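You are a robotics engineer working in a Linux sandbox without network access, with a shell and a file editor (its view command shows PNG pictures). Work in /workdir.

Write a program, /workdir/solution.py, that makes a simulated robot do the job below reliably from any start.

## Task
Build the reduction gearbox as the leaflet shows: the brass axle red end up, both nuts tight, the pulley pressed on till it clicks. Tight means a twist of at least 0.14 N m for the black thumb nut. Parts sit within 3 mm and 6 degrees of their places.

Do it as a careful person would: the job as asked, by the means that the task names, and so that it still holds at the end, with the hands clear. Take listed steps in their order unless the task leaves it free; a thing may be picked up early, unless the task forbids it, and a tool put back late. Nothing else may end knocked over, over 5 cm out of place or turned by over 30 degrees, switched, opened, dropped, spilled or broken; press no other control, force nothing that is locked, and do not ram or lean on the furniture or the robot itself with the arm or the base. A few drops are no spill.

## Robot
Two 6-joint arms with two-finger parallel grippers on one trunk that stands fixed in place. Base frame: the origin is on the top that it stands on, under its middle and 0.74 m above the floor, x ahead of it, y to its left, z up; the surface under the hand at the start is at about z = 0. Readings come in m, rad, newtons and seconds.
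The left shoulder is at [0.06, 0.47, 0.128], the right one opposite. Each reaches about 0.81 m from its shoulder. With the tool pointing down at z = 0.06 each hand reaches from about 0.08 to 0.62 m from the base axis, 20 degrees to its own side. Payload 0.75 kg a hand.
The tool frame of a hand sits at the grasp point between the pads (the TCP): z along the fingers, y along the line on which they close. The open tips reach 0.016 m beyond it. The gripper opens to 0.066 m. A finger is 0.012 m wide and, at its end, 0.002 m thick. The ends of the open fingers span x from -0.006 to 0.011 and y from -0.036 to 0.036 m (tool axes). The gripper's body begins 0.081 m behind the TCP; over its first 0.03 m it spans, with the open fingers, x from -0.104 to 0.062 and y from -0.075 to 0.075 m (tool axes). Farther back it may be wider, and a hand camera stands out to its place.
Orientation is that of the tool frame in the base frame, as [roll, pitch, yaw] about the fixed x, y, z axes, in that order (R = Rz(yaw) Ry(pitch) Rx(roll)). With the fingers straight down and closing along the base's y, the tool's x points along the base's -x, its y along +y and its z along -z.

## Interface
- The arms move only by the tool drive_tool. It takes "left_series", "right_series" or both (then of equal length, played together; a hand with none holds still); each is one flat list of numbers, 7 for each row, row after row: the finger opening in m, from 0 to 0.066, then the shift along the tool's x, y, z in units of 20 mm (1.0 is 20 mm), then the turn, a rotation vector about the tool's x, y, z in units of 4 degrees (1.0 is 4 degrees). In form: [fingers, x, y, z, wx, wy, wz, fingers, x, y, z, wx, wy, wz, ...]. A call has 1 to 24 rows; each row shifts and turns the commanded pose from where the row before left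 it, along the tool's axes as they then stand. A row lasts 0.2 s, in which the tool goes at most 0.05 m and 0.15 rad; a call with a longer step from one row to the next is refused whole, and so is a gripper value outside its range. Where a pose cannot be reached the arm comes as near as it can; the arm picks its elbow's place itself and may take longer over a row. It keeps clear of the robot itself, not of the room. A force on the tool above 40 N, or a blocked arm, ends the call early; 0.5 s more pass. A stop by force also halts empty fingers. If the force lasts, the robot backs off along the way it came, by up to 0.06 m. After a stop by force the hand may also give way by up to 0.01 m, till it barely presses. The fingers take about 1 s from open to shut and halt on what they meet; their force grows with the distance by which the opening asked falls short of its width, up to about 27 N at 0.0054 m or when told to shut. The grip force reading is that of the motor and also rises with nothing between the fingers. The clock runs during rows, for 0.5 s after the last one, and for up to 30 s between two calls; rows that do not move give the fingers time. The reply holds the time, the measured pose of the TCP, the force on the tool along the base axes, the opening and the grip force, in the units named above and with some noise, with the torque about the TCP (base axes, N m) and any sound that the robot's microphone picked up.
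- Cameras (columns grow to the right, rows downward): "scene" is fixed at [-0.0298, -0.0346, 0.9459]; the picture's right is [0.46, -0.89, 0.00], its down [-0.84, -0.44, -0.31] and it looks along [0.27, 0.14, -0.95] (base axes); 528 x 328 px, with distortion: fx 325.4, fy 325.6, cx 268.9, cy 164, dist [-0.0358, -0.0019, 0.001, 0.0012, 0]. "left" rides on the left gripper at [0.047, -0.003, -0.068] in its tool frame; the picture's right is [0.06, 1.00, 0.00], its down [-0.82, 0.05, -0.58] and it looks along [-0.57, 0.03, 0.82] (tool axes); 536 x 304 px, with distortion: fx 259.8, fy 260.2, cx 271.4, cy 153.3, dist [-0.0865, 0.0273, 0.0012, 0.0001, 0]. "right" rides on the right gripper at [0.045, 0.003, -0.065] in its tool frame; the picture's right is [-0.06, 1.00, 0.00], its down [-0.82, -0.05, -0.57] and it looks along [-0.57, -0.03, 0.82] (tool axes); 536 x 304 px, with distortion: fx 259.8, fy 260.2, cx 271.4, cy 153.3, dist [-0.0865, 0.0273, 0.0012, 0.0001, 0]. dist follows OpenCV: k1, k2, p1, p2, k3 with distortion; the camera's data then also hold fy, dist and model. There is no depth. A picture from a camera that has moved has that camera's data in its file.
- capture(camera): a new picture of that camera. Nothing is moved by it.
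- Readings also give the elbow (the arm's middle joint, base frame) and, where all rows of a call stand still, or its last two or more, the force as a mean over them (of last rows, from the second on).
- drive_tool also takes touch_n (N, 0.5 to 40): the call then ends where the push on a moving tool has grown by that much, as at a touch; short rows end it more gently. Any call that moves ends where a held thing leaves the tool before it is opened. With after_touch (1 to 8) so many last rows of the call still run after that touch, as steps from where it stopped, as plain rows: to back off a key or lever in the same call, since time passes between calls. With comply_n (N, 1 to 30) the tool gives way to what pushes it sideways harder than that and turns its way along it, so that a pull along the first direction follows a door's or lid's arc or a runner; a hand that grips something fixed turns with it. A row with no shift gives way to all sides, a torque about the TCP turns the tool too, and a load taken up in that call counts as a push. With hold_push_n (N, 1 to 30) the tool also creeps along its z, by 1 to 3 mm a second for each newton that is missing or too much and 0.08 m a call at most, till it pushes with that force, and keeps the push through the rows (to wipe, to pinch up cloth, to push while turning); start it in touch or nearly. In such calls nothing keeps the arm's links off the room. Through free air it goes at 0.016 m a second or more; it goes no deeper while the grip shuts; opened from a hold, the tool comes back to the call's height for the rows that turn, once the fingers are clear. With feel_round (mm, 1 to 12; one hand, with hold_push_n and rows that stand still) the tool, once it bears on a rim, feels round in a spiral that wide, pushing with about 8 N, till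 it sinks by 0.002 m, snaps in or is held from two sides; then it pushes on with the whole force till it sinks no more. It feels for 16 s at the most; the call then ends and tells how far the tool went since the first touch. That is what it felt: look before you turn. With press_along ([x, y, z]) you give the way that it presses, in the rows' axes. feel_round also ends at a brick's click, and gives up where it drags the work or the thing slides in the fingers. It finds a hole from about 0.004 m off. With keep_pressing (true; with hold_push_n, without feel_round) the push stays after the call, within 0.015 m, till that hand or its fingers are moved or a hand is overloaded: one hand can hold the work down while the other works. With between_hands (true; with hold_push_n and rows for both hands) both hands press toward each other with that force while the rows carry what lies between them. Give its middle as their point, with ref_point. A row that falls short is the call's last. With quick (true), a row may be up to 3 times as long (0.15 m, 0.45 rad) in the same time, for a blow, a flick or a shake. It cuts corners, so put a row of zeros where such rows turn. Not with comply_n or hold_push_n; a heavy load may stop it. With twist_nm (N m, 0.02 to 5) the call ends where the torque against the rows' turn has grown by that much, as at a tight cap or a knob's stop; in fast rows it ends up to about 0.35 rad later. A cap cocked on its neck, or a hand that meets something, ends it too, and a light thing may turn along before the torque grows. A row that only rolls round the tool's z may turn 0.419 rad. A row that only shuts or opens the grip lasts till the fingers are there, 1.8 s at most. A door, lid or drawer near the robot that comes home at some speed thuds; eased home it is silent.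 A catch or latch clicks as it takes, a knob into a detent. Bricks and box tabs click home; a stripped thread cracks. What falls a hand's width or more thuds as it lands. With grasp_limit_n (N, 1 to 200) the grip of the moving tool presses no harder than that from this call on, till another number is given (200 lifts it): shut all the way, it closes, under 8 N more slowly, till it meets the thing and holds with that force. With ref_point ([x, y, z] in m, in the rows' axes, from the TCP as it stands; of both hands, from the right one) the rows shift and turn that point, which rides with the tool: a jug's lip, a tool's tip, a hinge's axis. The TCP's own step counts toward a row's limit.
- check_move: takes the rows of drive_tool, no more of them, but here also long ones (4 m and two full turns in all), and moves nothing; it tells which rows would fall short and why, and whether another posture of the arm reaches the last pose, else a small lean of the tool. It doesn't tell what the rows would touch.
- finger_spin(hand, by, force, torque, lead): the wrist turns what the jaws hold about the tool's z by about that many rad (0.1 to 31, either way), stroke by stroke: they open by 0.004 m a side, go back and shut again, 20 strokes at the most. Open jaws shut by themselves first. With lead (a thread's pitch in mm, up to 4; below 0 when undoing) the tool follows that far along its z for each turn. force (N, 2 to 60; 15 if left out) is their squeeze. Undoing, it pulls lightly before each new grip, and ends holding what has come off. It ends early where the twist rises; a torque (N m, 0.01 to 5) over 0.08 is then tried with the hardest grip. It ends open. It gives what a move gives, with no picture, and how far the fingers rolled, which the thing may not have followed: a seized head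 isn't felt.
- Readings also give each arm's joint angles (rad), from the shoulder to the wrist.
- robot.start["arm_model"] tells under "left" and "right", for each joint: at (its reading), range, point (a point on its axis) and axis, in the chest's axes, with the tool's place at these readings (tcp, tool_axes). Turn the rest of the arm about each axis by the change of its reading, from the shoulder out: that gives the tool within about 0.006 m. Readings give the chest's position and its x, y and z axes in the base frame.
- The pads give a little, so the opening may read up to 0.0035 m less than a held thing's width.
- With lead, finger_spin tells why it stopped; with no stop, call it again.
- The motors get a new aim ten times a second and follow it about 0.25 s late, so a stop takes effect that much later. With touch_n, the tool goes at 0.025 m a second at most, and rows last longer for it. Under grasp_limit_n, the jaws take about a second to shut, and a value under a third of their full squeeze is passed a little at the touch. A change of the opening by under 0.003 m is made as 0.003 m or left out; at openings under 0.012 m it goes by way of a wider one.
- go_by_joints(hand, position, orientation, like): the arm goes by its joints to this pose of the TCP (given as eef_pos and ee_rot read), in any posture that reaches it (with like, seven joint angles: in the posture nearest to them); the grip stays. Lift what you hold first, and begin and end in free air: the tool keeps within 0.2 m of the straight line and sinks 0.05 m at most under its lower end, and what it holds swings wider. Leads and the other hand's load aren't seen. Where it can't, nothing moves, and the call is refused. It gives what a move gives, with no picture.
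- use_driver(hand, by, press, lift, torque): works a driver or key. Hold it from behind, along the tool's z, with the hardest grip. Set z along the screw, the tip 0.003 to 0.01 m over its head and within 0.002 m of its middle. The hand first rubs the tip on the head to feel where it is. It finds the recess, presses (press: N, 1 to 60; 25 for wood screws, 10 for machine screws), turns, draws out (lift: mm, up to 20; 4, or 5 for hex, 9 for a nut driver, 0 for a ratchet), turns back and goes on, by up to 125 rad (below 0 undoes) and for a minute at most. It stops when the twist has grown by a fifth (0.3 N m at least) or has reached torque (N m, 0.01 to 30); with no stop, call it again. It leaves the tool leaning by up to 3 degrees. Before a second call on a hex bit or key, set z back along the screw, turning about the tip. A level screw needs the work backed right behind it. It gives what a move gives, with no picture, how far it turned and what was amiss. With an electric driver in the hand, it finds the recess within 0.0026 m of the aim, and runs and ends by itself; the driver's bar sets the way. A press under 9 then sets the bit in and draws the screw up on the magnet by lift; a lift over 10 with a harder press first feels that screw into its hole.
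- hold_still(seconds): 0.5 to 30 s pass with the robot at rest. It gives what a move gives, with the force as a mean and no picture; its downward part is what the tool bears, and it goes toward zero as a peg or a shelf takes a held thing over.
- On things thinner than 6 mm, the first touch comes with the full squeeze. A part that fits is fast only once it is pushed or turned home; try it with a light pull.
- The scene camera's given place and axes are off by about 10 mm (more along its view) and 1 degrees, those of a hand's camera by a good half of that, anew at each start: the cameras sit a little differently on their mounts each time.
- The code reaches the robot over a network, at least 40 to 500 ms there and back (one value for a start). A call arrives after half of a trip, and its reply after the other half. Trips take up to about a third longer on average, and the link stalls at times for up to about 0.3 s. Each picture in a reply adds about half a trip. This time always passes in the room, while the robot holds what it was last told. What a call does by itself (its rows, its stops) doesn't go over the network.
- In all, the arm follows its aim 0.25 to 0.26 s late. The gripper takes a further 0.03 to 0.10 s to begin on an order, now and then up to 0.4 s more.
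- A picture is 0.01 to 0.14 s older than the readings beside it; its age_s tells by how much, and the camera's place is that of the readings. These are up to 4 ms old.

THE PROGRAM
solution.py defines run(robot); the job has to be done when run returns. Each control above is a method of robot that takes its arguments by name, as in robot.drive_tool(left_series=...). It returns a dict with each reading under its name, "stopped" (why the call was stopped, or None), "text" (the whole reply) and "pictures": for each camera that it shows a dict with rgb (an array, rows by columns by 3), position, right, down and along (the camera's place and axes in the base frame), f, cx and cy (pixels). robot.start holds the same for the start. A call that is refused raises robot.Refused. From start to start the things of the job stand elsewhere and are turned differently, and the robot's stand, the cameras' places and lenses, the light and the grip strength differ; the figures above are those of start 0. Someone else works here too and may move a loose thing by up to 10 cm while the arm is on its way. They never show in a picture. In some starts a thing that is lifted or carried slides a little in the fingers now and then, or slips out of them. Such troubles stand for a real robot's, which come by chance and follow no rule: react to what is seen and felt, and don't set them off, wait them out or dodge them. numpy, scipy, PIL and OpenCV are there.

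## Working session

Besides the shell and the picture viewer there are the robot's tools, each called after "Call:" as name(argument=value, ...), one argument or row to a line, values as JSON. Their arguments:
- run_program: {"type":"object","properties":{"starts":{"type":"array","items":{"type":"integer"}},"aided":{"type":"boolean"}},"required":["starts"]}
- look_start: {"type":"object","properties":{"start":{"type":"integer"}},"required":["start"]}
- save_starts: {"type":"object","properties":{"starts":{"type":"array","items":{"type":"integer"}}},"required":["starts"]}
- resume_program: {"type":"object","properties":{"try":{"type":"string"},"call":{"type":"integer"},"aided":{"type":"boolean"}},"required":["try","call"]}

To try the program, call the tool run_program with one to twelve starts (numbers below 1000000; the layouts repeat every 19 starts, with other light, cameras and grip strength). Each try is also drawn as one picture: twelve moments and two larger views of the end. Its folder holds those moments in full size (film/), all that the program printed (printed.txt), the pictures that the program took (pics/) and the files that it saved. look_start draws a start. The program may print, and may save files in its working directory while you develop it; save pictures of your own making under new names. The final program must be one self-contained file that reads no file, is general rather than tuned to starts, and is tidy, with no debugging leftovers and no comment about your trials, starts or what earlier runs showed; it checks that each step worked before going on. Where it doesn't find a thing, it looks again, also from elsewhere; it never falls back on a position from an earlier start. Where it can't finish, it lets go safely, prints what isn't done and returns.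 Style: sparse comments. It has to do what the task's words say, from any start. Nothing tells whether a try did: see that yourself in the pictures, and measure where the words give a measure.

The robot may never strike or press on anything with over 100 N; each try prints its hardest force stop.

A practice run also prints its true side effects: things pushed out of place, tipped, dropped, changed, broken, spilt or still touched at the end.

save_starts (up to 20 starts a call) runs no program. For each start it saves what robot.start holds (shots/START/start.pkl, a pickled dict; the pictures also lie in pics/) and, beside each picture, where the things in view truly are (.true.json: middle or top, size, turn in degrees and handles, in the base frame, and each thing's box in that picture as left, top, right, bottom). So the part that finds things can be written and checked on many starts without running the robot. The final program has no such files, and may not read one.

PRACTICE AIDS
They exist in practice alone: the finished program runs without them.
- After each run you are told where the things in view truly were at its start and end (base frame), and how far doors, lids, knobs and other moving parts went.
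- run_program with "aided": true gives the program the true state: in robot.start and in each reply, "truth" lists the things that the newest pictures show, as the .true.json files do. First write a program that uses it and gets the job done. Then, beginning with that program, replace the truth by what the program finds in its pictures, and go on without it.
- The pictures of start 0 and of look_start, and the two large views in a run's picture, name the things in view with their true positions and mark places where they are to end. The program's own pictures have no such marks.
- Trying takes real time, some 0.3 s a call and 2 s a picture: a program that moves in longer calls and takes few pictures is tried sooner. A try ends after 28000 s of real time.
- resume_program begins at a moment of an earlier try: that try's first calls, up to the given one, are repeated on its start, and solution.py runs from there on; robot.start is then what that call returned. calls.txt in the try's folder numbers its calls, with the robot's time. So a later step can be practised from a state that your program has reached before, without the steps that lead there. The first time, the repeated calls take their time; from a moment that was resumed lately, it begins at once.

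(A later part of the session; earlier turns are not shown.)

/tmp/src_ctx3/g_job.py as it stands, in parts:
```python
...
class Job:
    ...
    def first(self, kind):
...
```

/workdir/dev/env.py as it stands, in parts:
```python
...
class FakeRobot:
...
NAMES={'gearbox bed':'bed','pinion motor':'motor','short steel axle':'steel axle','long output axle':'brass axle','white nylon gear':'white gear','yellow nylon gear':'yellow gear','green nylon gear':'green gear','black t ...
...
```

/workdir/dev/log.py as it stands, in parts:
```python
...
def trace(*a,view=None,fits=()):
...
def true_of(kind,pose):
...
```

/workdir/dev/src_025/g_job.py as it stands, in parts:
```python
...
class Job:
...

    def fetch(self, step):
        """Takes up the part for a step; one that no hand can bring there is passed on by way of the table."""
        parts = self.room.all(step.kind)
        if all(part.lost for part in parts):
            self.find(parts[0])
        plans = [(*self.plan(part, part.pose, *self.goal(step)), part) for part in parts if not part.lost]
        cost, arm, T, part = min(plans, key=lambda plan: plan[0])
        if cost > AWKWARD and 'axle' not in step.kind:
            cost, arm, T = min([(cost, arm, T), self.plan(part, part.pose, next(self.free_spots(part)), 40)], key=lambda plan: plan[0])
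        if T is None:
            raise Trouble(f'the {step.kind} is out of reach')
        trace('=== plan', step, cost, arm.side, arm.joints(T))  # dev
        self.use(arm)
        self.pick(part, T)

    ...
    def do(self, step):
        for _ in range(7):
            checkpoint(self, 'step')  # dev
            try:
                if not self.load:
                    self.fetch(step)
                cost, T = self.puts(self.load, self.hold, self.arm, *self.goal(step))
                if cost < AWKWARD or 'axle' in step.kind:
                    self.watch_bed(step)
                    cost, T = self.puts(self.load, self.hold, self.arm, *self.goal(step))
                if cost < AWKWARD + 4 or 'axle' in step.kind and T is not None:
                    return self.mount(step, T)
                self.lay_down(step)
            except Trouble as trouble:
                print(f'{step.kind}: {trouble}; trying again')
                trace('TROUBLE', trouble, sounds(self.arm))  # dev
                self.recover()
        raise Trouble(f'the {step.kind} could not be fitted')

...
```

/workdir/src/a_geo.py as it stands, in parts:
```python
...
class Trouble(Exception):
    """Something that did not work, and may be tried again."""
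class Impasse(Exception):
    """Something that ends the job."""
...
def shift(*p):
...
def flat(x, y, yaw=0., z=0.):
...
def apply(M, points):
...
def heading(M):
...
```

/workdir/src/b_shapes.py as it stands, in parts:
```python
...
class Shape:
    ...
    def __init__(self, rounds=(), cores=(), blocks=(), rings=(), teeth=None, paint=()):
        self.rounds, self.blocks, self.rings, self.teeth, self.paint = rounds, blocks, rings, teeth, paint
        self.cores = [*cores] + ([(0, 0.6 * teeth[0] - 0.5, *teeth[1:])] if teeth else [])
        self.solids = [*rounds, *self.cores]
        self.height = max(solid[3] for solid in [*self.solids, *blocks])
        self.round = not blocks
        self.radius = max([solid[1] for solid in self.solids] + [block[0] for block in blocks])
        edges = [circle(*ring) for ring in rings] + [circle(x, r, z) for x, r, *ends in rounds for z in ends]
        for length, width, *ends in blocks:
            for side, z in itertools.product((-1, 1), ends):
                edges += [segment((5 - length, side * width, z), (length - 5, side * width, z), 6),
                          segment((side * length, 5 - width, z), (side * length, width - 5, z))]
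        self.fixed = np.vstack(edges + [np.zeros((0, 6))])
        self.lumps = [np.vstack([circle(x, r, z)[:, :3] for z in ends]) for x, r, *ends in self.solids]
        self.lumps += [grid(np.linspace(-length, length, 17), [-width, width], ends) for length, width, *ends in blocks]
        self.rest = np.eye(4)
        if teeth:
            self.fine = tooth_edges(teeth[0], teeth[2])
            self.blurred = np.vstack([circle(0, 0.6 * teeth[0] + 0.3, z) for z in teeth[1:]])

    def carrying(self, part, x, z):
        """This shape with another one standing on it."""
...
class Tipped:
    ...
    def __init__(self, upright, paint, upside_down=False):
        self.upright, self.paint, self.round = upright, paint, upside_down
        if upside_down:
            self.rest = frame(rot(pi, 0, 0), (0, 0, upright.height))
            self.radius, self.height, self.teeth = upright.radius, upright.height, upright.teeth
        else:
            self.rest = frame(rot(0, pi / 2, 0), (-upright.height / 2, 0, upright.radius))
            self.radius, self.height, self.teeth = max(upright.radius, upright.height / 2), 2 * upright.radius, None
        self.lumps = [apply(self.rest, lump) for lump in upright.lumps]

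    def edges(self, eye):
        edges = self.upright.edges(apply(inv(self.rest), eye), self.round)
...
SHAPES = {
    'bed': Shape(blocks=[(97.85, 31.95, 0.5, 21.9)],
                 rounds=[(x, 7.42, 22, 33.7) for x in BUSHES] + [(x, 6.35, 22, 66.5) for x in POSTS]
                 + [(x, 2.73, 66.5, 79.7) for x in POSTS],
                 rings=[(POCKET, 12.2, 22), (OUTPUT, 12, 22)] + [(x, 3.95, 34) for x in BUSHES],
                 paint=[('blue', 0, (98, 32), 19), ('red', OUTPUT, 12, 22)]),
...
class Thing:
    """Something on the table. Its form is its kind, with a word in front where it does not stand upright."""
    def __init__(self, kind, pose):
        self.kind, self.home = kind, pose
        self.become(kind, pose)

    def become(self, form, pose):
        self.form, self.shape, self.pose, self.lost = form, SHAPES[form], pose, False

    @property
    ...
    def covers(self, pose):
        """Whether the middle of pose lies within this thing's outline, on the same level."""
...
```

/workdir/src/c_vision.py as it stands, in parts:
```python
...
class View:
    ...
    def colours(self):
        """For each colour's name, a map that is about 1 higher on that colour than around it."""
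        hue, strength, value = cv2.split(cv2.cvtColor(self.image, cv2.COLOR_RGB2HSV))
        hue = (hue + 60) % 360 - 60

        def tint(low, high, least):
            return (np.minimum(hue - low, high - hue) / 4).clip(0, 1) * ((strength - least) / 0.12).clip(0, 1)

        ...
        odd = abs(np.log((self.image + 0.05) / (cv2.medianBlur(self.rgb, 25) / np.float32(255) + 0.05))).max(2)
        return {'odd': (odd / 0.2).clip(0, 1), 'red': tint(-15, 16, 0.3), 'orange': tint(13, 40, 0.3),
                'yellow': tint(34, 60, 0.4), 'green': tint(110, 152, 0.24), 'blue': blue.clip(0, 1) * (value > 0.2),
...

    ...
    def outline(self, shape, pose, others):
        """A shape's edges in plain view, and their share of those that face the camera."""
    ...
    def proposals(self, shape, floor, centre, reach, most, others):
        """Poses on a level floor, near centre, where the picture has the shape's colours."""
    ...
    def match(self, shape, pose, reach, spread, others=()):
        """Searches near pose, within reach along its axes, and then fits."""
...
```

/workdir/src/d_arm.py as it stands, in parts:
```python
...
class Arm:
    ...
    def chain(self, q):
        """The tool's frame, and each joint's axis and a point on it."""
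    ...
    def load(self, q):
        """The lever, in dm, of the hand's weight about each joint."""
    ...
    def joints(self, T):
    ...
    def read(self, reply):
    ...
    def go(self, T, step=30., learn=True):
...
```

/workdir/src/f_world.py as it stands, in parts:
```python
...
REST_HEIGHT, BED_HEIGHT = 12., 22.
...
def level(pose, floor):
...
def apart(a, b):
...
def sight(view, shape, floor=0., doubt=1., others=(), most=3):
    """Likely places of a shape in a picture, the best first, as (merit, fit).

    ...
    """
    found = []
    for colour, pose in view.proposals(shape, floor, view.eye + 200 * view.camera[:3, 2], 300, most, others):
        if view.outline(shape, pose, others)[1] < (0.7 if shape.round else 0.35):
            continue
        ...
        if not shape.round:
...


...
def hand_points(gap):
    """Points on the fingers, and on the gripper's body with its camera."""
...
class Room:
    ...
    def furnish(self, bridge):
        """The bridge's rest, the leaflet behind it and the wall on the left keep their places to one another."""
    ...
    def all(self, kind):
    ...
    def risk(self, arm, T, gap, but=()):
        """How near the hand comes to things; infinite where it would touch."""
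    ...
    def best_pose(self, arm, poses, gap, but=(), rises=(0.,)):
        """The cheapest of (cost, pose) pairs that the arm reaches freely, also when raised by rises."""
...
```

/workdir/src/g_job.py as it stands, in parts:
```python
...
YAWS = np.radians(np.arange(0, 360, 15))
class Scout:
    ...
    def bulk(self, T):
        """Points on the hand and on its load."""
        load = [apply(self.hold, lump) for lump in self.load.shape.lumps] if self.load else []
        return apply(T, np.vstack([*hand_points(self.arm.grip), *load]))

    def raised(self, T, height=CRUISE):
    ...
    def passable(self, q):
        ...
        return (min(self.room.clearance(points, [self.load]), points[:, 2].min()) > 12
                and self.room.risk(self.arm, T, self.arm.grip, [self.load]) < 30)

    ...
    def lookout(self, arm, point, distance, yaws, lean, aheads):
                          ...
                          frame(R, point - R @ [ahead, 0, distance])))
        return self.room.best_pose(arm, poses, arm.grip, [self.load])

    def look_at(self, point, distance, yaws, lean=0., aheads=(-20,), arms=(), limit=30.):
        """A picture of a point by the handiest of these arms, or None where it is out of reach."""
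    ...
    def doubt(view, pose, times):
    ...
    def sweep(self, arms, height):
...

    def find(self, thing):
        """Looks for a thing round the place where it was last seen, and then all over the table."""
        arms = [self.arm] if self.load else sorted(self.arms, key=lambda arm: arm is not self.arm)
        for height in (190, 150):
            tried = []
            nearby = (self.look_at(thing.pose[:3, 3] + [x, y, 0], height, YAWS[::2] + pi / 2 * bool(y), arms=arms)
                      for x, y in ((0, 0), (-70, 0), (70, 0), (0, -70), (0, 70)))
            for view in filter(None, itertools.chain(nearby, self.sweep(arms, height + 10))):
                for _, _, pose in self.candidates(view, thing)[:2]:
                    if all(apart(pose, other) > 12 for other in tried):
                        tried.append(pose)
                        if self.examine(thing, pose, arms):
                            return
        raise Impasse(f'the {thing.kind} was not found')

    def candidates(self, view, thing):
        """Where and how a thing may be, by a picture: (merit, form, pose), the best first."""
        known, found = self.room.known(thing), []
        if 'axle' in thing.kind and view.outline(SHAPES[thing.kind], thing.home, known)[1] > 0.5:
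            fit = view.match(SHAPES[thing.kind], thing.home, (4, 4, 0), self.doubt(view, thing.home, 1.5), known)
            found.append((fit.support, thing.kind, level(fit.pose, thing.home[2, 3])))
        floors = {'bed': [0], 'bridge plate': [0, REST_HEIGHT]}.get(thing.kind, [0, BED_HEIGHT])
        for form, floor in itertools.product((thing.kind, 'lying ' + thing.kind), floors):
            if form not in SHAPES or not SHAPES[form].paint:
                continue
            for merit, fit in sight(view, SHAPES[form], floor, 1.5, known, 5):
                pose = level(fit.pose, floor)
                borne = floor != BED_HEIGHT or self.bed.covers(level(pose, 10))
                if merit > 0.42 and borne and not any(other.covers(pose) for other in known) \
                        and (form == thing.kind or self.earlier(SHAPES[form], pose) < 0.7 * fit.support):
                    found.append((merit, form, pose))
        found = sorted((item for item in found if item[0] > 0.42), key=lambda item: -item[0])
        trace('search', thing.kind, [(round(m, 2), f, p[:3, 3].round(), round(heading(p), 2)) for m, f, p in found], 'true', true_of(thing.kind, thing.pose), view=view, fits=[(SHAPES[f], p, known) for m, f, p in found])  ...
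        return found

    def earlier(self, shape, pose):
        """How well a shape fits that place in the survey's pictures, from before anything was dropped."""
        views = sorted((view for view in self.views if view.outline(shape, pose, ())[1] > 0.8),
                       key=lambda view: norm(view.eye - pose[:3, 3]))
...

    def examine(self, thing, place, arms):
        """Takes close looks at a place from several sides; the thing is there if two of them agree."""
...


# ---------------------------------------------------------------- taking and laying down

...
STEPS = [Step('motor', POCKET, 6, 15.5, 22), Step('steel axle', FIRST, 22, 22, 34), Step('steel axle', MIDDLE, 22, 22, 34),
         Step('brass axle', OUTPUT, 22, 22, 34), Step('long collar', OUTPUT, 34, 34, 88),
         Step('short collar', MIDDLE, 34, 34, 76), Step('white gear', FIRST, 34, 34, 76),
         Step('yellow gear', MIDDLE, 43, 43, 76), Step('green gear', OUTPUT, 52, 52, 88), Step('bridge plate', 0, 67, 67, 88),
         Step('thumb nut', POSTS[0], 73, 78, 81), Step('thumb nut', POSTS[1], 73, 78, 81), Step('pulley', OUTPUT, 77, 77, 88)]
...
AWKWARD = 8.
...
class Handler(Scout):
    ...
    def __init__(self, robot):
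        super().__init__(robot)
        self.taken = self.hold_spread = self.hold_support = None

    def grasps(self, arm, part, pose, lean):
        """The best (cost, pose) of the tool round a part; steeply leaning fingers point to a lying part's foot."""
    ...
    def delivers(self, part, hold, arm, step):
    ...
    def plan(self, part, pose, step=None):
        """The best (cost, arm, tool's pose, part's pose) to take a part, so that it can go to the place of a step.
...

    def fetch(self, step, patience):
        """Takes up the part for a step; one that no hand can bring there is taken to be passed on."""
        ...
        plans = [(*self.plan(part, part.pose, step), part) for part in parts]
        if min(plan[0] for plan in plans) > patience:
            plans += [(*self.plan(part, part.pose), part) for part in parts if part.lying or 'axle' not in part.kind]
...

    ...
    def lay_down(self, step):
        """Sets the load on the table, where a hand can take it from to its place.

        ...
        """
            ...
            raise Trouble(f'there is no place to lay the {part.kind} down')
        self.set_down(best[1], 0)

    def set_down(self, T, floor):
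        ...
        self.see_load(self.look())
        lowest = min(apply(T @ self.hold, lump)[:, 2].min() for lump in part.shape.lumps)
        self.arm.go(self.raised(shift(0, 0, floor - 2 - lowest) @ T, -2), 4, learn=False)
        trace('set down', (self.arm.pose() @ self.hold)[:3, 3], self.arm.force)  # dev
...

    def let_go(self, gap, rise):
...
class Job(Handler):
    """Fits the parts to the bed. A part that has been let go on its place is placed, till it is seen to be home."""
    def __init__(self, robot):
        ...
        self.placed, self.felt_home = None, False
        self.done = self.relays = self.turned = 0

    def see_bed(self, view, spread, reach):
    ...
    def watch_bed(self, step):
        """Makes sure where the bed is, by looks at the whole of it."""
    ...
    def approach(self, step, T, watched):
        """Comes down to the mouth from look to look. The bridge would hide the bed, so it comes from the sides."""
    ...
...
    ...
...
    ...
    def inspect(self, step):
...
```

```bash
            trace('lower', z - step.seat, foot - [0, 0, step.seat], arm.force, sounds(arm))  # dev
            if foot[2] > z + 3 and arm.force[2] > 4 and foot[2] > step.low + 2.5:
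                if wiggles == 4:
                    break
                wiggles += 1
                size = 0.8 + 0.5 * wiggles
                wiggle = [(0, 0, turn), (size, 0, -turn), (0, size, 0), (-size, 0, turn), (0, -size, -turn), (0, 0, 0)]
                arm.press(self.over(step, foot[2], T, aside), self.hold[:3, 3], 2 + wiggles, np.repeat(wiggle, 2, 0))
                z = self.foot(step)[2]
                trace('wiggled', self.foot(step) - [0, 0, step.seat], arm.force, sounds(arm))  # dev
        if self.foot(step)[2] > step.mouth - min(8, (step.mouth - step.low) / 2):
            raise Trouble(f'the {step.kind} did not go down')

    def press_on(self, step, T):
        """Presses the held pulley harder and harder, till it clicks."""
        for force in (4, 4, 4, 8, 12, 16, 20, 24, 28, 31, 34):
            if self.clicked():
                return
            foot = self.foot(step)
            self.arm.press(self.over(step, max(step.seat, foot[2] - 1), T, foot[:2] / 2), self.hold[:3, 3], force)
            trace('press', force, self.foot(step), self.arm.force, sounds(self.arm))  # dev

    def clicked(self):
        return 'snap' in self.arm.heard or 'click' in self.arm.heard

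    def push(self, step, height):
        """Pushes the placed part home with the fingertips, and gives the height at which they feel it."""
        arm, top = self.arm, step.seat + self.placed.shape.height
        point, gap = np.array([4, 0, TIP - 0.5]), 0 if step.kind == 'motor' or 'axle' in step.kind else 9
        yaws = YAWS if self.placed.shape.round else heading(self.bed.pose) + np.array([0, pi])

        def at(z, yaw):
            return frame(tool_down(yaw), apply(self.bed.pose, [step.x, 0, z]) - tool_down(yaw) @ point)

        def tips():
            return apply(inv(self.bed.pose) @ arm.pose(), point)[2]

        poses = [(abs(wrap(yaw - attitude(arm.pose())[0])), at(top + 1, yaw)) for yaw in yaws]
        T = self.room.best_pose(arm, poses, gap + 3, [self.placed], (0, 60))[1]
        if T is None:
            return np.inf
        yaw, hover = attitude(T)[0], max(top + height, step.mouth) + 6
        self.travel(at(hover + 25, yaw))
        arm.fingers(gap + 6 * bool(gap))
        self.settle(at(hover, yaw), 1)
        arm.go(at(top + height + 3, yaw), 5, learn=False)
        arm.fingers(gap)
        for force in (5, 5, 5, 8, 8, 12, 12, 18, 18, 24) + (28, 31, 34) * (step.kind == 'pulley'):
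            arm.press(at(max(top, tips() - 2), yaw), point, force)
            felt = tips() - top
            trace('push', force, apply(inv(self.bed.pose) @ arm.pose(), point) - [step.x, 0, top], arm.force, sounds(arm))  # dev
            self.felt_home = self.clicked() if step.kind == 'pulley' else felt < 1.5 and arm.force[2] > 4
            if self.felt_home:
                break
        self.move(at(top + max(felt, 0) + 4, yaw), 5)
        self.let_go(gap + 6, hover - top + 20)
        return felt

    # ------------------------------------------------------------ the nuts

    def roll_span(self, step):
        """The tool's pose over a tight nut, at the start of the last joint's widest free span, and that span."""
        arm = self.arm
        q = arm.joints(frame(tool_down(0), apply(self.bed.pose, [step.x, 0, step.seat + 3.5 + TIP])))

        def free(angle):
            return self.room.risk(arm, arm.pose(np.r_[q[:5], angle]), 34, [self.load, self.placed]) < 10

        spans = [list(angles) for clear, angles in itertools.groupby(np.arange(-2.9, 2.95, 0.1), free) if clear]
        span = max(spans, key=len, default=[])
        trace('span', span[:1], span[-1:])  # dev
        if len(span) < 6:
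            raise Trouble('there is no room to turn the nut')
        return arm.pose(np.r_[q[:5], span[0]]), span[0], span[-1]

    def start_thread(self, step, T, sweep):
        """Turns the nut on the stud's tip, and tries with a light pull whether the thread has taken it."""
        arm, z, aside = self.arm, self.foot(step)[2], self.foot(step)[:2] / 2
        turns = [flat(0, 0, -angle) @ T for angle in np.linspace(0, sweep, int(sweep / 0.12) + 2)]
        arm.track([arm.joints(self.over(step, z - 1.5, turned, aside)) for turned in turns], learn=False)
        trace('turned', self.foot(step), arm.force)  # dev
        for rise in (2, 4, 6):
            arm.go(self.over(step, z + rise, turns[-1], aside), 4, learn=False)
            trace('pull', self.foot(step), arm.force)  # dev
            if self.foot(step)[2] < z + rise - 2.3 and arm.force[2] < -3:
                arm.go(self.over(step, z, turns[-1], aside), 4, learn=False)
                return
        raise Trouble('the thread did not take the nut')

    def tighten(self, step, low, high):
        """Runs the nut down its stud stroke by stroke with a light grip, and tightens it with a hard one."""
        arm, nut = self.arm, self.placed
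        seated, firm, torque, most = False, 0, TIGHT, self.turned + 2 * THREAD * 2 * pi
        while firm < 2:
            if self.turned > most:
                raise Trouble('the nut did not get tight')
            arm.fingers(32)
            arm.roll(low - arm.q[5])
            view = self.look()
            nut.pose[2, 3] = self.bed.pose[2, 3] + step.seat + (0 if seated else max(0, THREAD - self.turned / (2 * pi)))
            fit = view.match(nut.shape, nut.pose, (3, 3, 0), spread_of(2, 2, 1, 0.5, 0.5, 5))
            trace('nut', self.turned, fit.support, (inv(view.tool) @ fit.pose)[:3, 3], fit.pose[:3, 3] - nut.pose[:3, 3], 'true', true_of('thumb nut', fit.pose), view=view, fits=[(nut.shape, fit.pose, [])])  # dev
            if fit.support < 0.4:
                raise Trouble('the nut is not seen on its stud')
            nut.pose = level(fit.pose, (nut.pose[2, 3] + fit.pose[2, 3]) / 2)
            T = frame(tool_down(attitude(arm.pose())[0]), nut.pose[:3, 3] + (3.2 + TIP) * UP)
            if norm(T[:3, 3] - arm.pose()[:3, 3]) > 1.3:
                self.settle(T, 1.3)
            arm.fingers(0, grasp_limit_n=200 if seated else 9)
            before, hard = arm.q[5], seated
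            if hard:
                arm.roll(0.42, 0.025, twist_nm=torque)
            else:
                arm.roll(high - low, twist_nm=0.08)
            self.turned += max(arm.q[5] - before, 0.3)
            stopped = 'torque' in (arm.reply['stopped'] or '') and arm.gap > 15
            seated = stopped or not hard and self.turned > (THREAD + 1) * 2 * pi
            firm += hard and stopped
            torque -= 0.02 * (hard and not stopped and torque > 0.19)
            trace('stroke', arm.q[5] - before, seated, firm, arm.gap, arm.force, arm.reply[arm.side + '_moment'], sounds(arm))  # dev
        self.felt_home = True
        self.let_go(31, 40)

    # ------------------------------------------------------------ the steps

    def deliver(self, step, wary):
        """Brings the load to its place and lets it go there, or lays it down to be taken anew."""
        arm, part = self.arm, self.load
        stands, slantwise = 'axle' not in step.kind, abs(slant(self.hold)) > radians(42)
        if part.lying or stands and (slantwise or self.askew()):
            return self.lay_down(step)
        watched = wary or slantwise or not part.shape.round
        if watched and self.delivers(part, self.hold, arm, step)[0] < AWKWARD + 4 * self.relays + 4 or not stands and watched:
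            self.watch_bed(step)
        options = [(*self.delivers(part, self.hold, arm, step._replace(low=low)), low)
                   for low in (step.low, step.low + 4, step.low + 8) if low == step.low or low < step.mouth - 7]
        cost, T, low = min(options, key=lambda option: option[0] + option[2] - step.low)
        trace('=== deliver', cost, low, None if T is None else arm.joints(T))  # dev
        if stands and cost > AWKWARD + 4 * self.relays + 4:
            self.relays += 1
            return self.lay_down(step)
        if T is None:
            raise Trouble(f'the place of the {step.kind} is out of reach')
        if step.kind == 'thumb nut':
            T, first, last = self.roll_span(step)
        self.bed.pose = level(self.bed.pose, 0)
        self.approach(step, T, watched)
        if stands and self.askew():
            return self.lay_down(step)
        arm.heard = ''
        aside = self.enter(step, T)
        if step.kind == 'thumb nut':
            self.start_thread(step, T, min(2.5, last - first))
            self.place(step, False)
            self.turned = min(2.5, last - first)
            return self.tighten(step, first, last)
        if step.kind == 'pulley':
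            self.press_on(step, T)
        else:
            self.lower(step._replace(low=low), T, aside)
        self.place(step, self.clicked() if step.kind == 'pulley' else self.foot(step)[2] < step.seat + 2)
        self.let_go(GRIPS[step.kind].width + 9, step.mouth - step.seat + 25)

    def place(self, step, felt_home):
        self.load.pose = self.bed.pose @ shift(step.x, 0, step.seat)
        self.load, self.placed, self.felt_home, self.turned = None, self.load, felt_home, 0

    def inspect(self, step):
        """How far above its seat the placed part is seen, from the side."""
        part, bed, span = self.placed, self.bed, step.mouth - step.seat
        support, height = 0, 0
        for turn in (0, 0.7, -0.7):
            bed.pose = level(bed.pose, 0)
            point = apply(bed.pose, [step.x, 0, step.seat + part.shape.height])
            yaws = heading(bed.pose) + pi / 2 + turn + YAWS[::2]
            view = self.look_at(point, max(70, 125 - point[2]), yaws, 15, (-35,))
            if not view:
                continue
            part.pose = bed.pose @ shift(step.x, 0, step.seat)
            self.see_bed(view, self.doubt(view, bed.pose, 2), 4)
            seat, spread = bed.pose @ shift(step.x, 0, step.seat), spread_of(0.5, 0.5, 1.5, 1, 1, 5 if part.shape.round else 0.3)
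            fit = view.match(part.shape, seat, (0.5, 0.5, 1), spread, [bed])
            higher = view.search(part.shape, seat @ shift(0, 0, span / 2 + 2), (0, 0, span / 2), 1., [bed])
            higher = view.match(part.shape, higher, (0.5, 0.5, 1), spread, [bed])
            trace('inspect', step.kind, fit.support, fit.seen, (inv(seat) @ fit.pose)[:3, 3], 'or', higher.support, (inv(seat) @ higher.pose)[:3, 3], 'true', true_of(step.kind, seat), view=view, fits=[(part.shape, fit.pose, [bed])])  # dev
            fit = higher if higher.support > fit.support + 0.08 else fit
            support, height = max((support, height), (fit.support, (inv(seat) @ fit.pose)[2, 3]))
            if support > 0.55:
                break
        if support < 0.4:
            part.pose, part.lost, self.placed = level(part.pose, 0), True, None
            raise Trouble(f'the {step.kind} is not on its place')
        return max(height, 0)

    def finish(self, step):
        """Makes sure that the placed part is home; one that will not go there is left to be taken up again."""
        part, height = self.placed, self.inspect(step)
        if step.kind == 'thumb nut':
            if height > 2.5 or not self.felt_home:
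                T, first, last = self.roll_span(step)
                self.travel(shift(0, 0, 25) @ T)
                self.tighten(step, first, last)
                if self.inspect(step) > 3:
                    raise Trouble('the nut sticks above its seat')
        elif (height > 2 or not self.felt_home) and self.push(step, height) > 2:
            height = self.inspect(step)
            if height > 2.5:
                part.pose, self.placed = level(part.pose, self.bed.pose[2, 3] + step.seat + height), None
                raise Trouble(f'the {step.kind} sticks above its seat')
        if step.kind == 'pulley' and not self.felt_home:
            raise Trouble('the pulley did not click')
        self.room.things.remove(part)
        self.bed.shape, self.placed = self.bed.shape.carrying(part.shape, step.x, step.seat), None

    def recover(self, step):
        """Brings the hand up into free air. A part that has left it may be on its place, or is to be looked for."""
        arm, part = self.arm, self.load
        if part and not self.holds():
            foot = self.foot(step)
            if norm(foot[:2]) < 5 and foot[2] < step.mouth + 15:
                self.place(step, False)
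            else:
                self.load, part.pose, part.lost = None, level(arm.pose() @ self.hold, 0), True
        if not self.load:
            arm.fingers(min(OPEN, max(arm.gap + 8, 14)))
        if not self.load or apart(part.pose, self.bed.pose) < 110:
            arm.go(self.raised(shift(0, 0, 10) @ arm.pose()), 10)
        if not self.load:
            arm.fingers(OPEN)

    def do(self, step):
        troubled, self.relays = False, 0
        for attempt in range(14):
            checkpoint(self, 'step')  # dev
            try:
                if troubled:
                    self.recover(step)
                    checkpoint(self, 'recovered')  # dev
                wary, troubled = troubled and bool(self.load), False
                if not self.load and not self.placed:
                    self.fetch(step, AWKWARD + 4 * self.relays)
                if self.load:
                    self.deliver(step, wary)
                if self.placed:
                    return self.finish(step)
            except (Trouble, self.robot.Refused) as trouble:
                print(f'{step.kind}: {trouble}')
                trace('TROUBLE', trouble, sounds(self.arm))  # dev
                troubled = True
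        raise Impasse(f'the {step.kind} could not be fitted')

    def build(self):
        for step in STEPS[self.done:]:
            self.do(step)
            self.done += 1

    def withdraw(self):
        """Lays down what the hand still holds, and takes it away from the work."""
        step = STEPS[min(self.done, len(STEPS) - 1)]
        for _ in range(3):
            try:
                self.recover(step)
                if self.load:
                    self.lay_down(step)
                return self.park()
            except (Trouble, self.robot.Refused) as trouble:
                print(trouble)


def run(robot):
    job = Job(robot)
    try:
        job.survey()
        job.build()
        print('The gearbox is built.')
    except (Impasse, Trouble, robot.Refused) as trouble:
        print(f'Stopped, as {trouble}. Not fitted:', ', '.join(step.kind for step in STEPS[job.done:]))
    job.withdraw()
E
python - <<'E'
p='/workdir/src/b_shapes.py'; s=open(p).read()
s=s.replace("SLOTS = -38., 0., 38.","SLOTS = {-38.: 'steel axle', 0.: 'steel axle', 38.: 'brass axle'}").replace("('red', SLOTS[2], 3.5, 65)","('red', 38, 3.5, 65)")
open(p,'w').write(s)
p='/workdir/dev/log.py'; s=open(p).read()
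s=s.replace("""        if isinstance(o,Shape):""","""        if isinstance(o,View): return ('view',[v is o for v in _JOB[0].views].index(True))
        if isinstance(o,(Shape,Tipped)):""")
s=s.replace("""    def persistent_load(s,p): return _LOG[0]""","""    def persistent_load(s,p): return None if p[0]=='view' else _LOG[0]""")
s=s.replace("""    job.ck=dict(k,tag=tag)
""","""    job.ck=dict(k,tag=tag); _JOB[0]=job
    if not _os.path.exists('views.pkl'):
        _pk.dump([dict(side=v.arm.side,png=cv2.imencode('.png',v.rgb)[1],**{n:getattr(v,n) for n in ('gap','q','focal','centre','lens','size')}) for v in job.views],open('views.pkl','wb'))
""")
s=s.replace("LIMIT,RESUME=3600,None","""_JOB=[None]
def restore_views(job,folder):
    job.views=[]
    for d in _pk.load(open(folder+'/views.pkl','rb')):
        v=View.__new__(View); v.__dict__.update(d); v.rgb=cv2.imdecode(d['png'],1); v.arm=[a for a in job.arms if a.side==d['side']][0]; v.prepare(); job.views.append(v)
LIMIT,RESUME=5400,None""")
s=s.replace("""'rb')).load()
    else:""","""'rb')).load()
        restore_views(job,f'/workdir/runs/{RESUME[0]}')
    else:""")
s=s.replace("""    except Trouble as e: trace('GAVE UP',e)
""","""    except (Trouble,Impasse) as e: trace('GAVE UP',e); job.withdraw()
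""")
s=s.replace("job.build(); trace('ALL DONE'","job.build(); job.withdraw(); trace('ALL DONE'")
open(p,'w').write(s)
p='/workdir/dev/env.py'; s=open(p).read()
s=s.replace("return None if p[0]=='robot' else","return None if p[0] in('robot','view') else")
open(p,'w').write(s)
E
./build.sh; python -m pyflakes solution.py 2>&1 | head; cat /tmp/e.py
```

```text
1942 solution.py
python3.13: No module named pyflakes
exec(open('/workdir/dev/env.py').read())
import time
ims=[]
for run,P,rng,form,ck in (('025_start0',(159,-6,3),(195,235),'lying steel axle',195),('025_start9',(204,235,3),(301,330),'lying brass axle',303)):
    job,L,V=jobviews(run)
    ck=[int(f.split('_')[-2]) for f in sorted(glob.glob(f'runs/{run}/ck_*')) if int(f.split('_')[-2])>=ck][0]
    job=loadjob(run,ck)
    for t in job.room.things:
        sh=t.shape
        if not hasattr(sh,'lumps'): t.shape=Shape(sh.rounds,sh.cores,sh.blocks,sh.rings)
    known=[t for t in job.room.things if not t.lost]+[Thing('rack',flat(0,0))]; known[-1].shape=REST; known[-1].pose=job.room.fixtures[-1][1]
    for i,v in V.items():
        if rng[0]<i<rng[1]:
            t=time.time();S=sight(v,SHAPES[form],0,1.5,known,3)
            vis=v.shows(np.array([P],float))[0]
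            print(i,vis,[(round(m,2),round(f.support,2),f.pose[:2,3].round().tolist(),round(np.degrees(heading(f.pose)))) for m,f in S],'%.1f'%(time.time()-t))
            if vis and len(ims)<8: ims.append(np.dstack([v.colours['odd']*255]*3).astype(np.uint8)*v.uncovered(known,0)[...,None]+(1-v.uncovered(known,0))[...,None]*v.rgb)
sheet(ims,3,sc=0.9)
```

```bash
cd /workdir && grep -h "stroke" runs/025_start12/printed.txt | cut -c1-260 | tail -5; python - <<'E'
p='/workdir/src/g_job.py'; s=open(p).read()
def rep(a,b,n=1):
    global s
    assert s.count(a)>=1,a
    if n: assert s.count(a)==n,(a,s.count(a))
    s=s.replace(a,b)
rep("""        load = [apply(self.hold, lump) for lump in self.load.shape.lumps] if self.load else []
        return apply(T, np.vstack([*hand_points(self.arm.grip), *load]))""",
"""        load = [apply(self.hold, self.load.shape.points)] if self.load else []
        return apply(T, np.vstack([*hand_points(round(self.arm.gap)), *load]))""")
rep("self.room.risk(self.arm, T, self.arm.grip, [self.load]) < 30","self.room.risk(self.arm, T, round(self.arm.gap), [self.load]) < 30")
rep("self.room.best_pose(arm, poses, arm.grip, [self.load])","self.room.best_pose(arm, poses, round(arm.gap), [self.load])")
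rep("""        lowest = min(apply(T @ self.hold, lump)[:, 2].min() for lump in part.shape.lumps)
""","""        lowest = apply(T @ self.hold, part.shape.points)[:, 2].min()
""")
# find
a=s.index("    def find(self, thing):"); b=s.index("    def earlier(self")
s=s[:a]+'''    def find(self, thing):
        """Looks for a thing round the place where it was last seen, and then all over the table."""
        arms = [self.arm] if self.load else sorted(self.arms, key=lambda arm: arm is not self.arm)
        hints = [(thing.kind, thing.home)] if 'axle' in thing.kind else []
        for height in (190, 150):
            tried = []
            nearby = (self.look_at(thing.pose[:3, 3] + [x, y, 0], height, YAWS[::2] + pi / 2 * bool(y), arms=arms)
                      for x, y in ((0, 0), (-70, 0), (70, 0), (0, -70), (0, 70)))
            for view in filter(None, itertools.chain(nearby, self.sweep(arms, height + 10))):
                for _, form, pose in self.candidates(view, thing, hints)[:2]:
                    if all(apart(pose, other) > 12 for other in tried):
                        tried.append(pose)
                        if self.examine(thing, form, pose, arms):
                            return
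        raise Impasse(f'the {thing.kind} was not found')

    def candidates(self, view, thing, hints):
        """Where and how a thing may be, by a picture and by (form, pose) hints: (merit, form, pose), the best first."""
        known, found = self.room.known(thing), []
        for form, pose in hints:
            if view.outline(thing.shaped(form), pose, known)[1] > 0.5:
                fit = view.match(thing.shaped(form), pose, (4, 4, 0), self.doubt(view, pose, 1.5), known)
                found.append((0.9 * fit.support, form, level(fit.pose, pose[2, 3])))
        floors = {'bed': [0], 'bridge plate': [0, REST_HEIGHT]}.get(thing.kind, [0, BED_HEIGHT])
        for form, floor in itertools.product((thing.kind, 'lying ' + thing.kind), floors):
            if form not in SHAPES or not SHAPES[form].paint:
                continue
            for merit, fit in sight(view, thing.shaped(form), floor, 1.5, known, 5):
                pose = level(fit.pose, floor)
                borne = floor != BED_HEIGHT or self.bed.covers(level(pose, 10))
                if merit > 0.42 and borne and not any(other.covers(pose) for other in known) \\
                        and (form == thing.kind or self.earlier(SHAPES[form], pose) < 0.7 * fit.support):
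                    found.append((merit, form, pose))
        found = sorted((item for item in found if item[0] > 0.42), key=lambda item: -item[0])
        trace('search', thing.kind, [(round(m, 2), f, p[:3, 3].round(), round(heading(p), 2)) for m, f, p in found], 'true', true_of(thing.kind, thing.pose), view=view, fits=[(SHAPES[f], p, known) for m, f, p in found])  # dev
        return found

'''+s[b:]
a=s.index("    def examine(self"); b=s.index("# ---------------------------------------------------------------- taking")
s=s[:a]+'''    def examine(self, thing, form, place, arms):
        """Takes close looks at a place from several sides; the thing is there if two of them agree."""
        seen, pairs = [], []
        for turn in (pi / 2, pi / 4, 0):
            view = self.look_at(place[:3, 3], 110 + thing.shape.radius / 2, YAWS[::2] + heading(place) + turn, arms=arms)
            new = self.candidates(view, thing, [(form, place)]) if view else []
            pairs += [(a[0] + b[0], *max(a, b, key=lambda item: item[0])[1:]) for a in new for b in seen
                      if a[1] == b[1] and norm(a[2][:3, 3] - b[2][:3, 3]) < 6]
            seen += new
            if any(merit > 1.4 for merit, _, _ in pairs) or not seen and turn < pi / 2:
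                break
        if pairs:
            thing.become(*max(pairs, key=lambda pair: pair[0])[1:])
        return bool(pairs)


'''+s[b:]
# deliver
a=s.index("        watched = wary or slantwise"); b=s.index("        if step.kind == 'thumb nut':\n            T, first")
s=s[:a]+'''        if stands and self.way_down(step)[0] > self.patience + 4:
            return self.lay_down(step)
        watched = wary or slantwise or not part.shape.round
        if watched:
            self.watch_bed(step)
        self.bed.pose = level(self.bed.pose, 0)
        cost, T, low = self.way_down(step)
        trace('=== deliver', cost, low, None if T is None else arm.joints(T))  # dev
        if T is None:
            raise Trouble(f'the place of the {step.kind} is out of reach')
'''+s[b:]
rep("""        self.bed.pose = level(self.bed.pose, 0)
        self.approach(step, T, watched)""","""        self.approach(step, T, watched)""")
rep('''    def deliver(self, step, wary):''','''    def way_down(self, step):
        """The best (cost, tool's pose, foot's height) to let the load go at its place."""
        options = [(*self.delivers(self.load, self.hold, self.arm, step._replace(low=low)), low)
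                   for low in (step.low, step.low + 4, step.low + 8) if low == step.low or low < step.mouth - 7]
        return min(options, key=lambda option: option[0] + option[2])

    def deliver(self, step, wary):''')
rep("def fetch(self, step, patience):","def fetch(self, step):")
rep("in plans) > patience:","in plans) > self.patience:")
rep("self.fetch(step, AWKWARD + 4 * self.relays)","self.fetch(step)")
rep("troubled, self.relays = False, 0","troubled, self.patience = False, AWKWARD")
rep("self.done = self.relays = self.turned = 0","self.done = self.turned = 0")
rep("""        self.taken = self.hold_spread = self.hold_support = None
""","""        self.taken = self.hold_spread = self.hold_support = None
        self.patience = AWKWARD
""")
rep("""        self.set_down(best[1], 0)
""","""        self.patience += 4
        self.set_down(best[1], 0)
""")
rep("""        if not self.load or apart(part.pose, self.bed.pose) < 110:
            arm.go(self.raised(shift(0, 0, 10) @ arm.pose()), 10)""","""        arm.go(self.raised(shift(0, 0, 10) @ arm.pose()), 10)""")
# push
rep('''"""Pushes the placed part home with the fingertips, and gives the height at which they feel it."""''','''"""Pushes the placed part home with the fingertips, and feels whether it is there."""''')
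rep("""        if T is None:
            return np.inf
        yaw, hover""","""        self.felt_home = False
        if T is None:
            return
        yaw, hover""")
rep("""felt < 1.5 and arm.force[2] > 4
            if self.felt_home:
                break""","""-3 < felt < 1.5 and arm.force[2] > 4
            if self.felt_home or felt < -4:
                break""")
rep("""        self.let_go(gap + 6, hover - top + 20)
        return felt
""","""        self.let_go(gap + 6, hover - top + 20)
""")
rep("""        elif (height > 2 or not self.felt_home) and self.push(step, height) > 2:
            height = self.inspect(step)
            if height > 2.5:""","""        elif height > 2 or not self.felt_home:
            self.push(step, height)
            height = 0 if self.felt_home else self.inspect(step)
            if height > 2.5:""")
rep("""            self.see_bed(view, self.doubt(view, bed.pose, 2), 4)
""","""            if self.see_bed(view, self.doubt(view, bed.pose, 2), 4).support < 0.4:
                self.watch_bed(step)
                continue
""")
open(p,'w').write(s)

p='/workdir/src/b_shapes.py'; s=open(p).read()
rep("""        self.kind, self.home = kind, pose
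        self.become(kind, pose)

    def become(self, form, pose):
        self.form, self.shape, self.pose, self.lost = form, SHAPES[form], pose, False
""","""        self.kind = self.form = kind
        self.pose = self.home = pose
        self.shape, self.lost = SHAPES[kind], False

    def shaped(self, form):
        return self.shape if form == self.form else SHAPES[form]

    def become(self, form, pose):
        self.shape, self.form, self.pose, self.lost = self.shaped(form), form, pose, False
""")
rep("""        self.rest = np.eye(4)
""","""        self.points, self.rest = np.vstack([*self.lumps, np.zeros(3)]), np.eye(4)
""")
rep("""        self.lumps = [apply(self.rest, lump) for lump in upright.lumps]
""","""        self.lumps = [apply(self.rest, lump) for lump in upright.lumps]
        self.points = apply(self.rest, upright.points)
""")
open(p,'w').write(s)

p='/workdir/src/f_world.py'; s=open(p).read()
rep("""    for colour, pose in view.proposals(shape, floor, view.eye + 200 * view.camera[:3, 2], 300, most, others):
""","""    proposals = view.proposals(shape, floor, view.eye + 200 * view.camera[:3, 2], 300, most, others)
    if shape.radius > 40 and len(shape.paint) == 1:
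        proposals += [(colour, pose @ flat(0, 0, pi)) for colour, pose in proposals]
    for colour, pose in proposals:
""")
open(p,'w').write(s)

p='/workdir/src/c_vision.py'; s=open(p).read()
rep("""        return {'odd': (odd / 0.2).clip(0, 1),""","""        odd = cv2.morphologyEx(odd, cv2.MORPH_CLOSE, cv2.getStructuringElement(cv2.MORPH_ELLIPSE, (7, 7)))
        return {'odd': (odd / 0.2).clip(0, 1),""")
open(p,'w').write(s)
E
./build.sh; sed -i "s/if not hasattr(sh,'lumps'): t.shape/t.form=t.kind; t.shape/; s/^sheet.*//" /tmp/e.py; python /tmp/e.py
```

```text
[647] stroke 5.79 False 0 21.10 [ 0.1 -0.2  0.2] 
[653] stroke 5.78 False 0 21.50 [-1.1 -0.3 -0.3] 
[661] stroke 0.93 True 0 21.10 [-0.3 -4.5  0. ] ['stopped in row 3 (left hand): the torque grew by the amount asked; the commanded pose is now the measured one']
[669] stroke 0.23 True 1 20.70 [0.6 0.3 0.4] ['stopped in row 11 (left hand): the torque grew by the amount asked; the commanded pose is now the measured one']
[677] stroke 0.24 True 2 20.70 [ 0.3 -0.9  1.5] ['stopped in row 11 (left hand): the torque grew by the amount asked; the commanded pose is now the measured one']
1960 solution.py
198 True [(np.float64(0.61), np.float64(0.63), [159.0, -5.0], 46), (np.float64(0.61), np.float64(0.65), [406.0, -66.0], 99), (np.float64(0.14), np.float64(0.16), [320.0, -279.0], 140)] 0.6
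200 True [(np.float64(0.6), np.float64(0.61), [159.0, -7.0], 50), (np.float64(0.56), np.float64(0.64), [222.0, -354.0], 96), (np.float64(0.45), np.float64(0.48), [-6.0, 33.0], 128)] 0.6
204 False [(np.float64(0.66), np.float64(0.68), [259.0, -38.0], 3), (np.float64(0.62), np.float64(0.62), [227.0, -40.0], 2)] 0.6
206 True [(np.float64(0.57), np.float64(0.68), [162.0, -9.0], 52), (np.float64(0.52), np.float64(0.57), [406.0, -70.0], 97)] 0.6
208 True [(np.float64(0.5), np.float64(0.58), [169.0, 2.0], 50), (np.float64(0.48), np.float64(0.52), [153.0, -21.0], 53)] 0.6
213 True [(np.float64(0.62), np.float64(0.63), [251.0, -38.0], 3), (np.float64(0.56), np.float64(0.6), [217.0, -40.0], 3)] 0.6
215 True [(np.float64(0.81), np.float64(0.81), [407.0, 69.0], 88), (np.float64(0.58), np.float64(0.6), [214.0, -41.0], 3)] 0.6
217 False [(np.float64(0.62), np.float64(0.62), [232.0, -39.0], 3), (np.float64(0.52), np.float64(0.57), [264.0, -38.0], 2)] 0.6
219 True [(np.float64(0.55), np.float64(0.6), [407.0, -70.0], 92), (np.float64(0.51), np.float64(0.6), [162.0, -8.0], 54), (np.float64(0.44), np.float64(0.54), [-56.0, -15.0], 142)] 0.6
221 True [(np.float64(0.75), np.float64(0.81), [162.0, -7.0], 50), (np.float64(0.39), np.float64(0.5), [249.0, -36.0], 2)] 0.6
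226 True [(np.float64(0.73), np.float64(0.78), [159.0, -43.0], 4), (np.float64(0.66), np.float64(0.66), [248.0, -38.0], 3)] 0.6
228 True [(np.float64(0.83), np.float64(0.83), [408.0, 70.0], 89), (np.float64(0.61), np.float64(0.66), [212.0, -40.0], 2)] 0.6
230 False [(np.float64(0.62), np.float64(0.62), [230.0, -39.0], 2), (np.float64(0.57), np.float64(0.6), [263.0, -38.0], 4)] 0.6
232 True [(np.float64(0.61), np.float64(0.74), [163.0, -6.0], 51), (np.float64(0.55), np.float64(0.59), [406.0, -71.0], 94)] 0.6
234 True [(np.float64(0.49), np.float64(0.57), [169.0, 2.0], 50), (np.float64(0.47), np.float64(0.48), [154.0, -20.0], 53)] 0.6
305 True [(np.float64(0.55), np.float64(0.55), [201.0, 237.0], -132), (np.float64(0.52), np.float64(0.58), [184.0, 187.0], 90)] 0.6
307 True [(np.float64(0.67), np.float64(0.67), [199.0, 237.0], -128), (np.float64(0.55), np.float64(0.6), [184.0, 186.0], 91)] 0.5
309 False [] 0.5
311 False [(np.float64(0.54), np.float64(0.58), [205.0, 231.0], -145), (np.float64(0.46), np.float64(0.52), [185.0, 186.0], 89), (np.float64(0.42), np.float64(0.6), [160.0, 236.0], -23)] 0.6
313 True [(np.float64(0.85), np.float64(0.86), [201.0, 235.0], -130), (np.float64(0.35), np.float64(0.39), [179.0, 190.0], 82)] 0.5
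318 True [(np.float64(0.58), np.float64(0.58), [201.0, 237.0], -131), (np.float64(0.5), np.float64(0.57), [184.0, 186.0], 90)] 0.6
320 True [(np.float64(0.74), np.float64(0.74), [202.0, 236.0], -131), (np.float64(0.33), np.float64(0.36), [178.0, 194.0], 90)] 0.6
322 False [(np.float64(0.4), np.float64(0.58), [582.0, 233.0], -4), (np.float64(0.23), np.float64(0.32), [612.0, 252.0], -99)] 0.6
324 False [(np.float64(0.54), np.float64(0.59), [205.0, 230.0], -146), (np.float64(0.47), np.float64(0.52), [185.0, 186.0], 89)] 0.5
326 True [(np.float64(0.83), np.float64(0.83), [201.0, 235.0], -131), (np.float64(0.34), np.float64(0.38), [178.0, 187.0], 81)] 0.6
```

```bash
cd /workdir && grep -l "found rack" runs/*/printed.txt | tr '\n' ' '; echo; grep -h "found rack" runs/025*/printed.txt; python - <<'E'
exec(open('/workdir/dev/env.py').read())
import pickle,json,time
for s in range(19):
    st=pickle.load(open(f'/workdir/shots/{s}/start.pkl','rb'))
    T={}
    for f in glob.glob(f'/workdir/shots/{s}/pics/*.true.json'):
        d=json.load(open(f)); d=d if isinstance(d,list) else d.get('things',d)
        for t in d:
            k=NAMES.get(t['name'],t['name'])
            if k in SHAPES: T[k,round(t['centre'][0]*200),round(t['centre'][1]*200)]=t
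    job=Job(FakeRobot(st))
    things=[Thing(k[0],flat(t['centre'][0]*1000,t['centre'][1]*1000,radians(t['yaw']),t['foot_top_z'][0]*1000)) for k,t in T.items() if 'axle' not in k[0]]
    job.room.things=things
    if not job.room.all('bed') or not job.room.all('bridge plate'): print(s,'no bed'); continue
    job.bed=job.room.all('bed')[0]; br=job.room.all('bridge plate')[0]; job.room.furnish(br)
    rack=Thing('rack',flat(br.pose[0,3]-185,br.pose[1,3]+285,-pi/2)); things+=[rack]+[Thing(k,rack.pose@shift(x,0,4)) for x,k in SLOTS.items()]
    out=[];t0=time.time()
    for step in STEPS:
        parts=job.room.all(step.kind)
        if parts:
            c,arm,Tp,pose,part=min(((*job.plan(p,p.pose,step),p) for p in parts),key=lambda o:o[0])
            out.append(f'{c:.0f}{arm.side[0] if arm else ""}'+(f'/{job.plan(part,part.pose)[0]:.0f}' if c>8 else ''))
            things.remove(part)
        else: out.append('-')
        job.bed.shape=job.bed.shape.carrying(SHAPES[step.kind],step.x,step.seat)
    print(s,br.pose[:2,3].round(),' '.join(out),'%.1f'%(time.time()-t0),[ (k[0],k[1]*5,k[2]*5) for k in T if 'axle' in k[0]][:1])
E
```

```text
runs/025_start0/printed.txt runs/025_start1/printed.txt runs/025_start12/printed.txt runs/025_start13/printed.txt runs/025_start2/printed.txt runs/025_start3/printed.txt runs/025_start5/printed.txt runs/025_start7/printed.txt runs/025_start8/printed.txt runs/025_start9/printed.txt 
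[71]   found rack [230.4 284.3] 2
[71]   found rack [226.  333.8] 2
[71]   found rack [228.4 387.2] 3
[71]   found rack [229.9 288.5] 4
[70]   found rack [227.9 283.3] 4
[71]   found rack [226.7 285.7] 4
[71]   found rack [232.5 286.9] 6
[70]   found rack [226.2 284.1] 3
[70]   found rack [232.6 286.6] 4
[71]   found rack [225.2 335.3] 2
0 [415.   0.] 4l 1l 1l 1l - 4l 0r 6r 1l 3r inf/4 3l 0r 1.5 []
1 [415.  50.] 3l 0l 1l 2l 0r 1l 0l 1l 2l 2l 0l 1r 2l 1.6 [('steel axle', 230, 375)]
2 [415.   0.] 5l 0l 0l 1l 2l - 1r 1l 2l 3r inf/0 0r 0r 1.0 []
3 [415.   0.] 3l 0l 0l 0l - 4r 0r 0l 0l 3l 0l 2r 0r 1.1 []
4 [365. -50.] 3l 1l 2l 2l - - 1l 2l 3l 1r 3r 0r 0r 1.2 []
5 [415.   0.] 4r 0l 0l 0l 1l 3l 3r 0l 0l 3l inf/0 - 1r 1.5 []
6 [415.  50.] 3l 0l 0l 0l 0l - 0l 0l 0l 2l 0l 1l 2l 1.2 []
7 [415.   0.] 3l 0l 0l 0l - 2r 0l 0l 1l 3r 0l 0r 0r 1.1 []
8 [415.   0.] 3l 0l 0l 0l 0l 1l inf/0 0l 0l 3l 0l 0l 4l 1.3 [('steel axle', 230, 285)]
9 [415.  50.] 6l 0l 0l 0l - 0l 3r 0l 0l 2l 0l 0r 0l 1.0 []
10 [365. -50.] 5l 2l 1l 0l - 2l 0r 2r 1l 1r 0r 0l 0r 1.4 []
11 [415.   0.] 9r/0 0l 0l 0l 0l 1l 3l 7r 0l 4l inf/0 inf/0 5r 1.4 [('brass axle', 230, 245)]
12 [415. 100.] 5l 0l 0l 0l 0l 1l 0r 0l 0l 1l 2r 0l 0r 1.1 []
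13 [415.   0.] 3r 1l 0l 0l 0l - 2r 0l 0l 7r 0r 0l 2r 1.2 [('steel axle', 230, 325)]
14 [365. -50.] 3l 0l 1l 0l 1l 1l 2r 0l 1r 1r 2l 0r 4r 1.8 [('steel axle', 180, 275)]
15 [415.   0.] 4r 4l 3l 1l 2l 6l 0r 3r 2l 3r inf/0 inf/1 1r 2.2 []
16 [363. -50.] 4l 0l 2l 0l 3l 1l 6l 0l 0l 4l 1l inf/0 4r 2.3 [('steel axle', 180, 275)]
17 [415.   0.] 3l 0l 0l 0l 3r 5l 1r 0l 0l 3l 2r 1r 1r 1.3 [('steel axle', 230, 325)]
18 [415.   0.] 3l 0l 0l 1l - - 1r 1l 2l 3r 2l 0r 1r 1.0 [('brass axle', 230, 245)]
```

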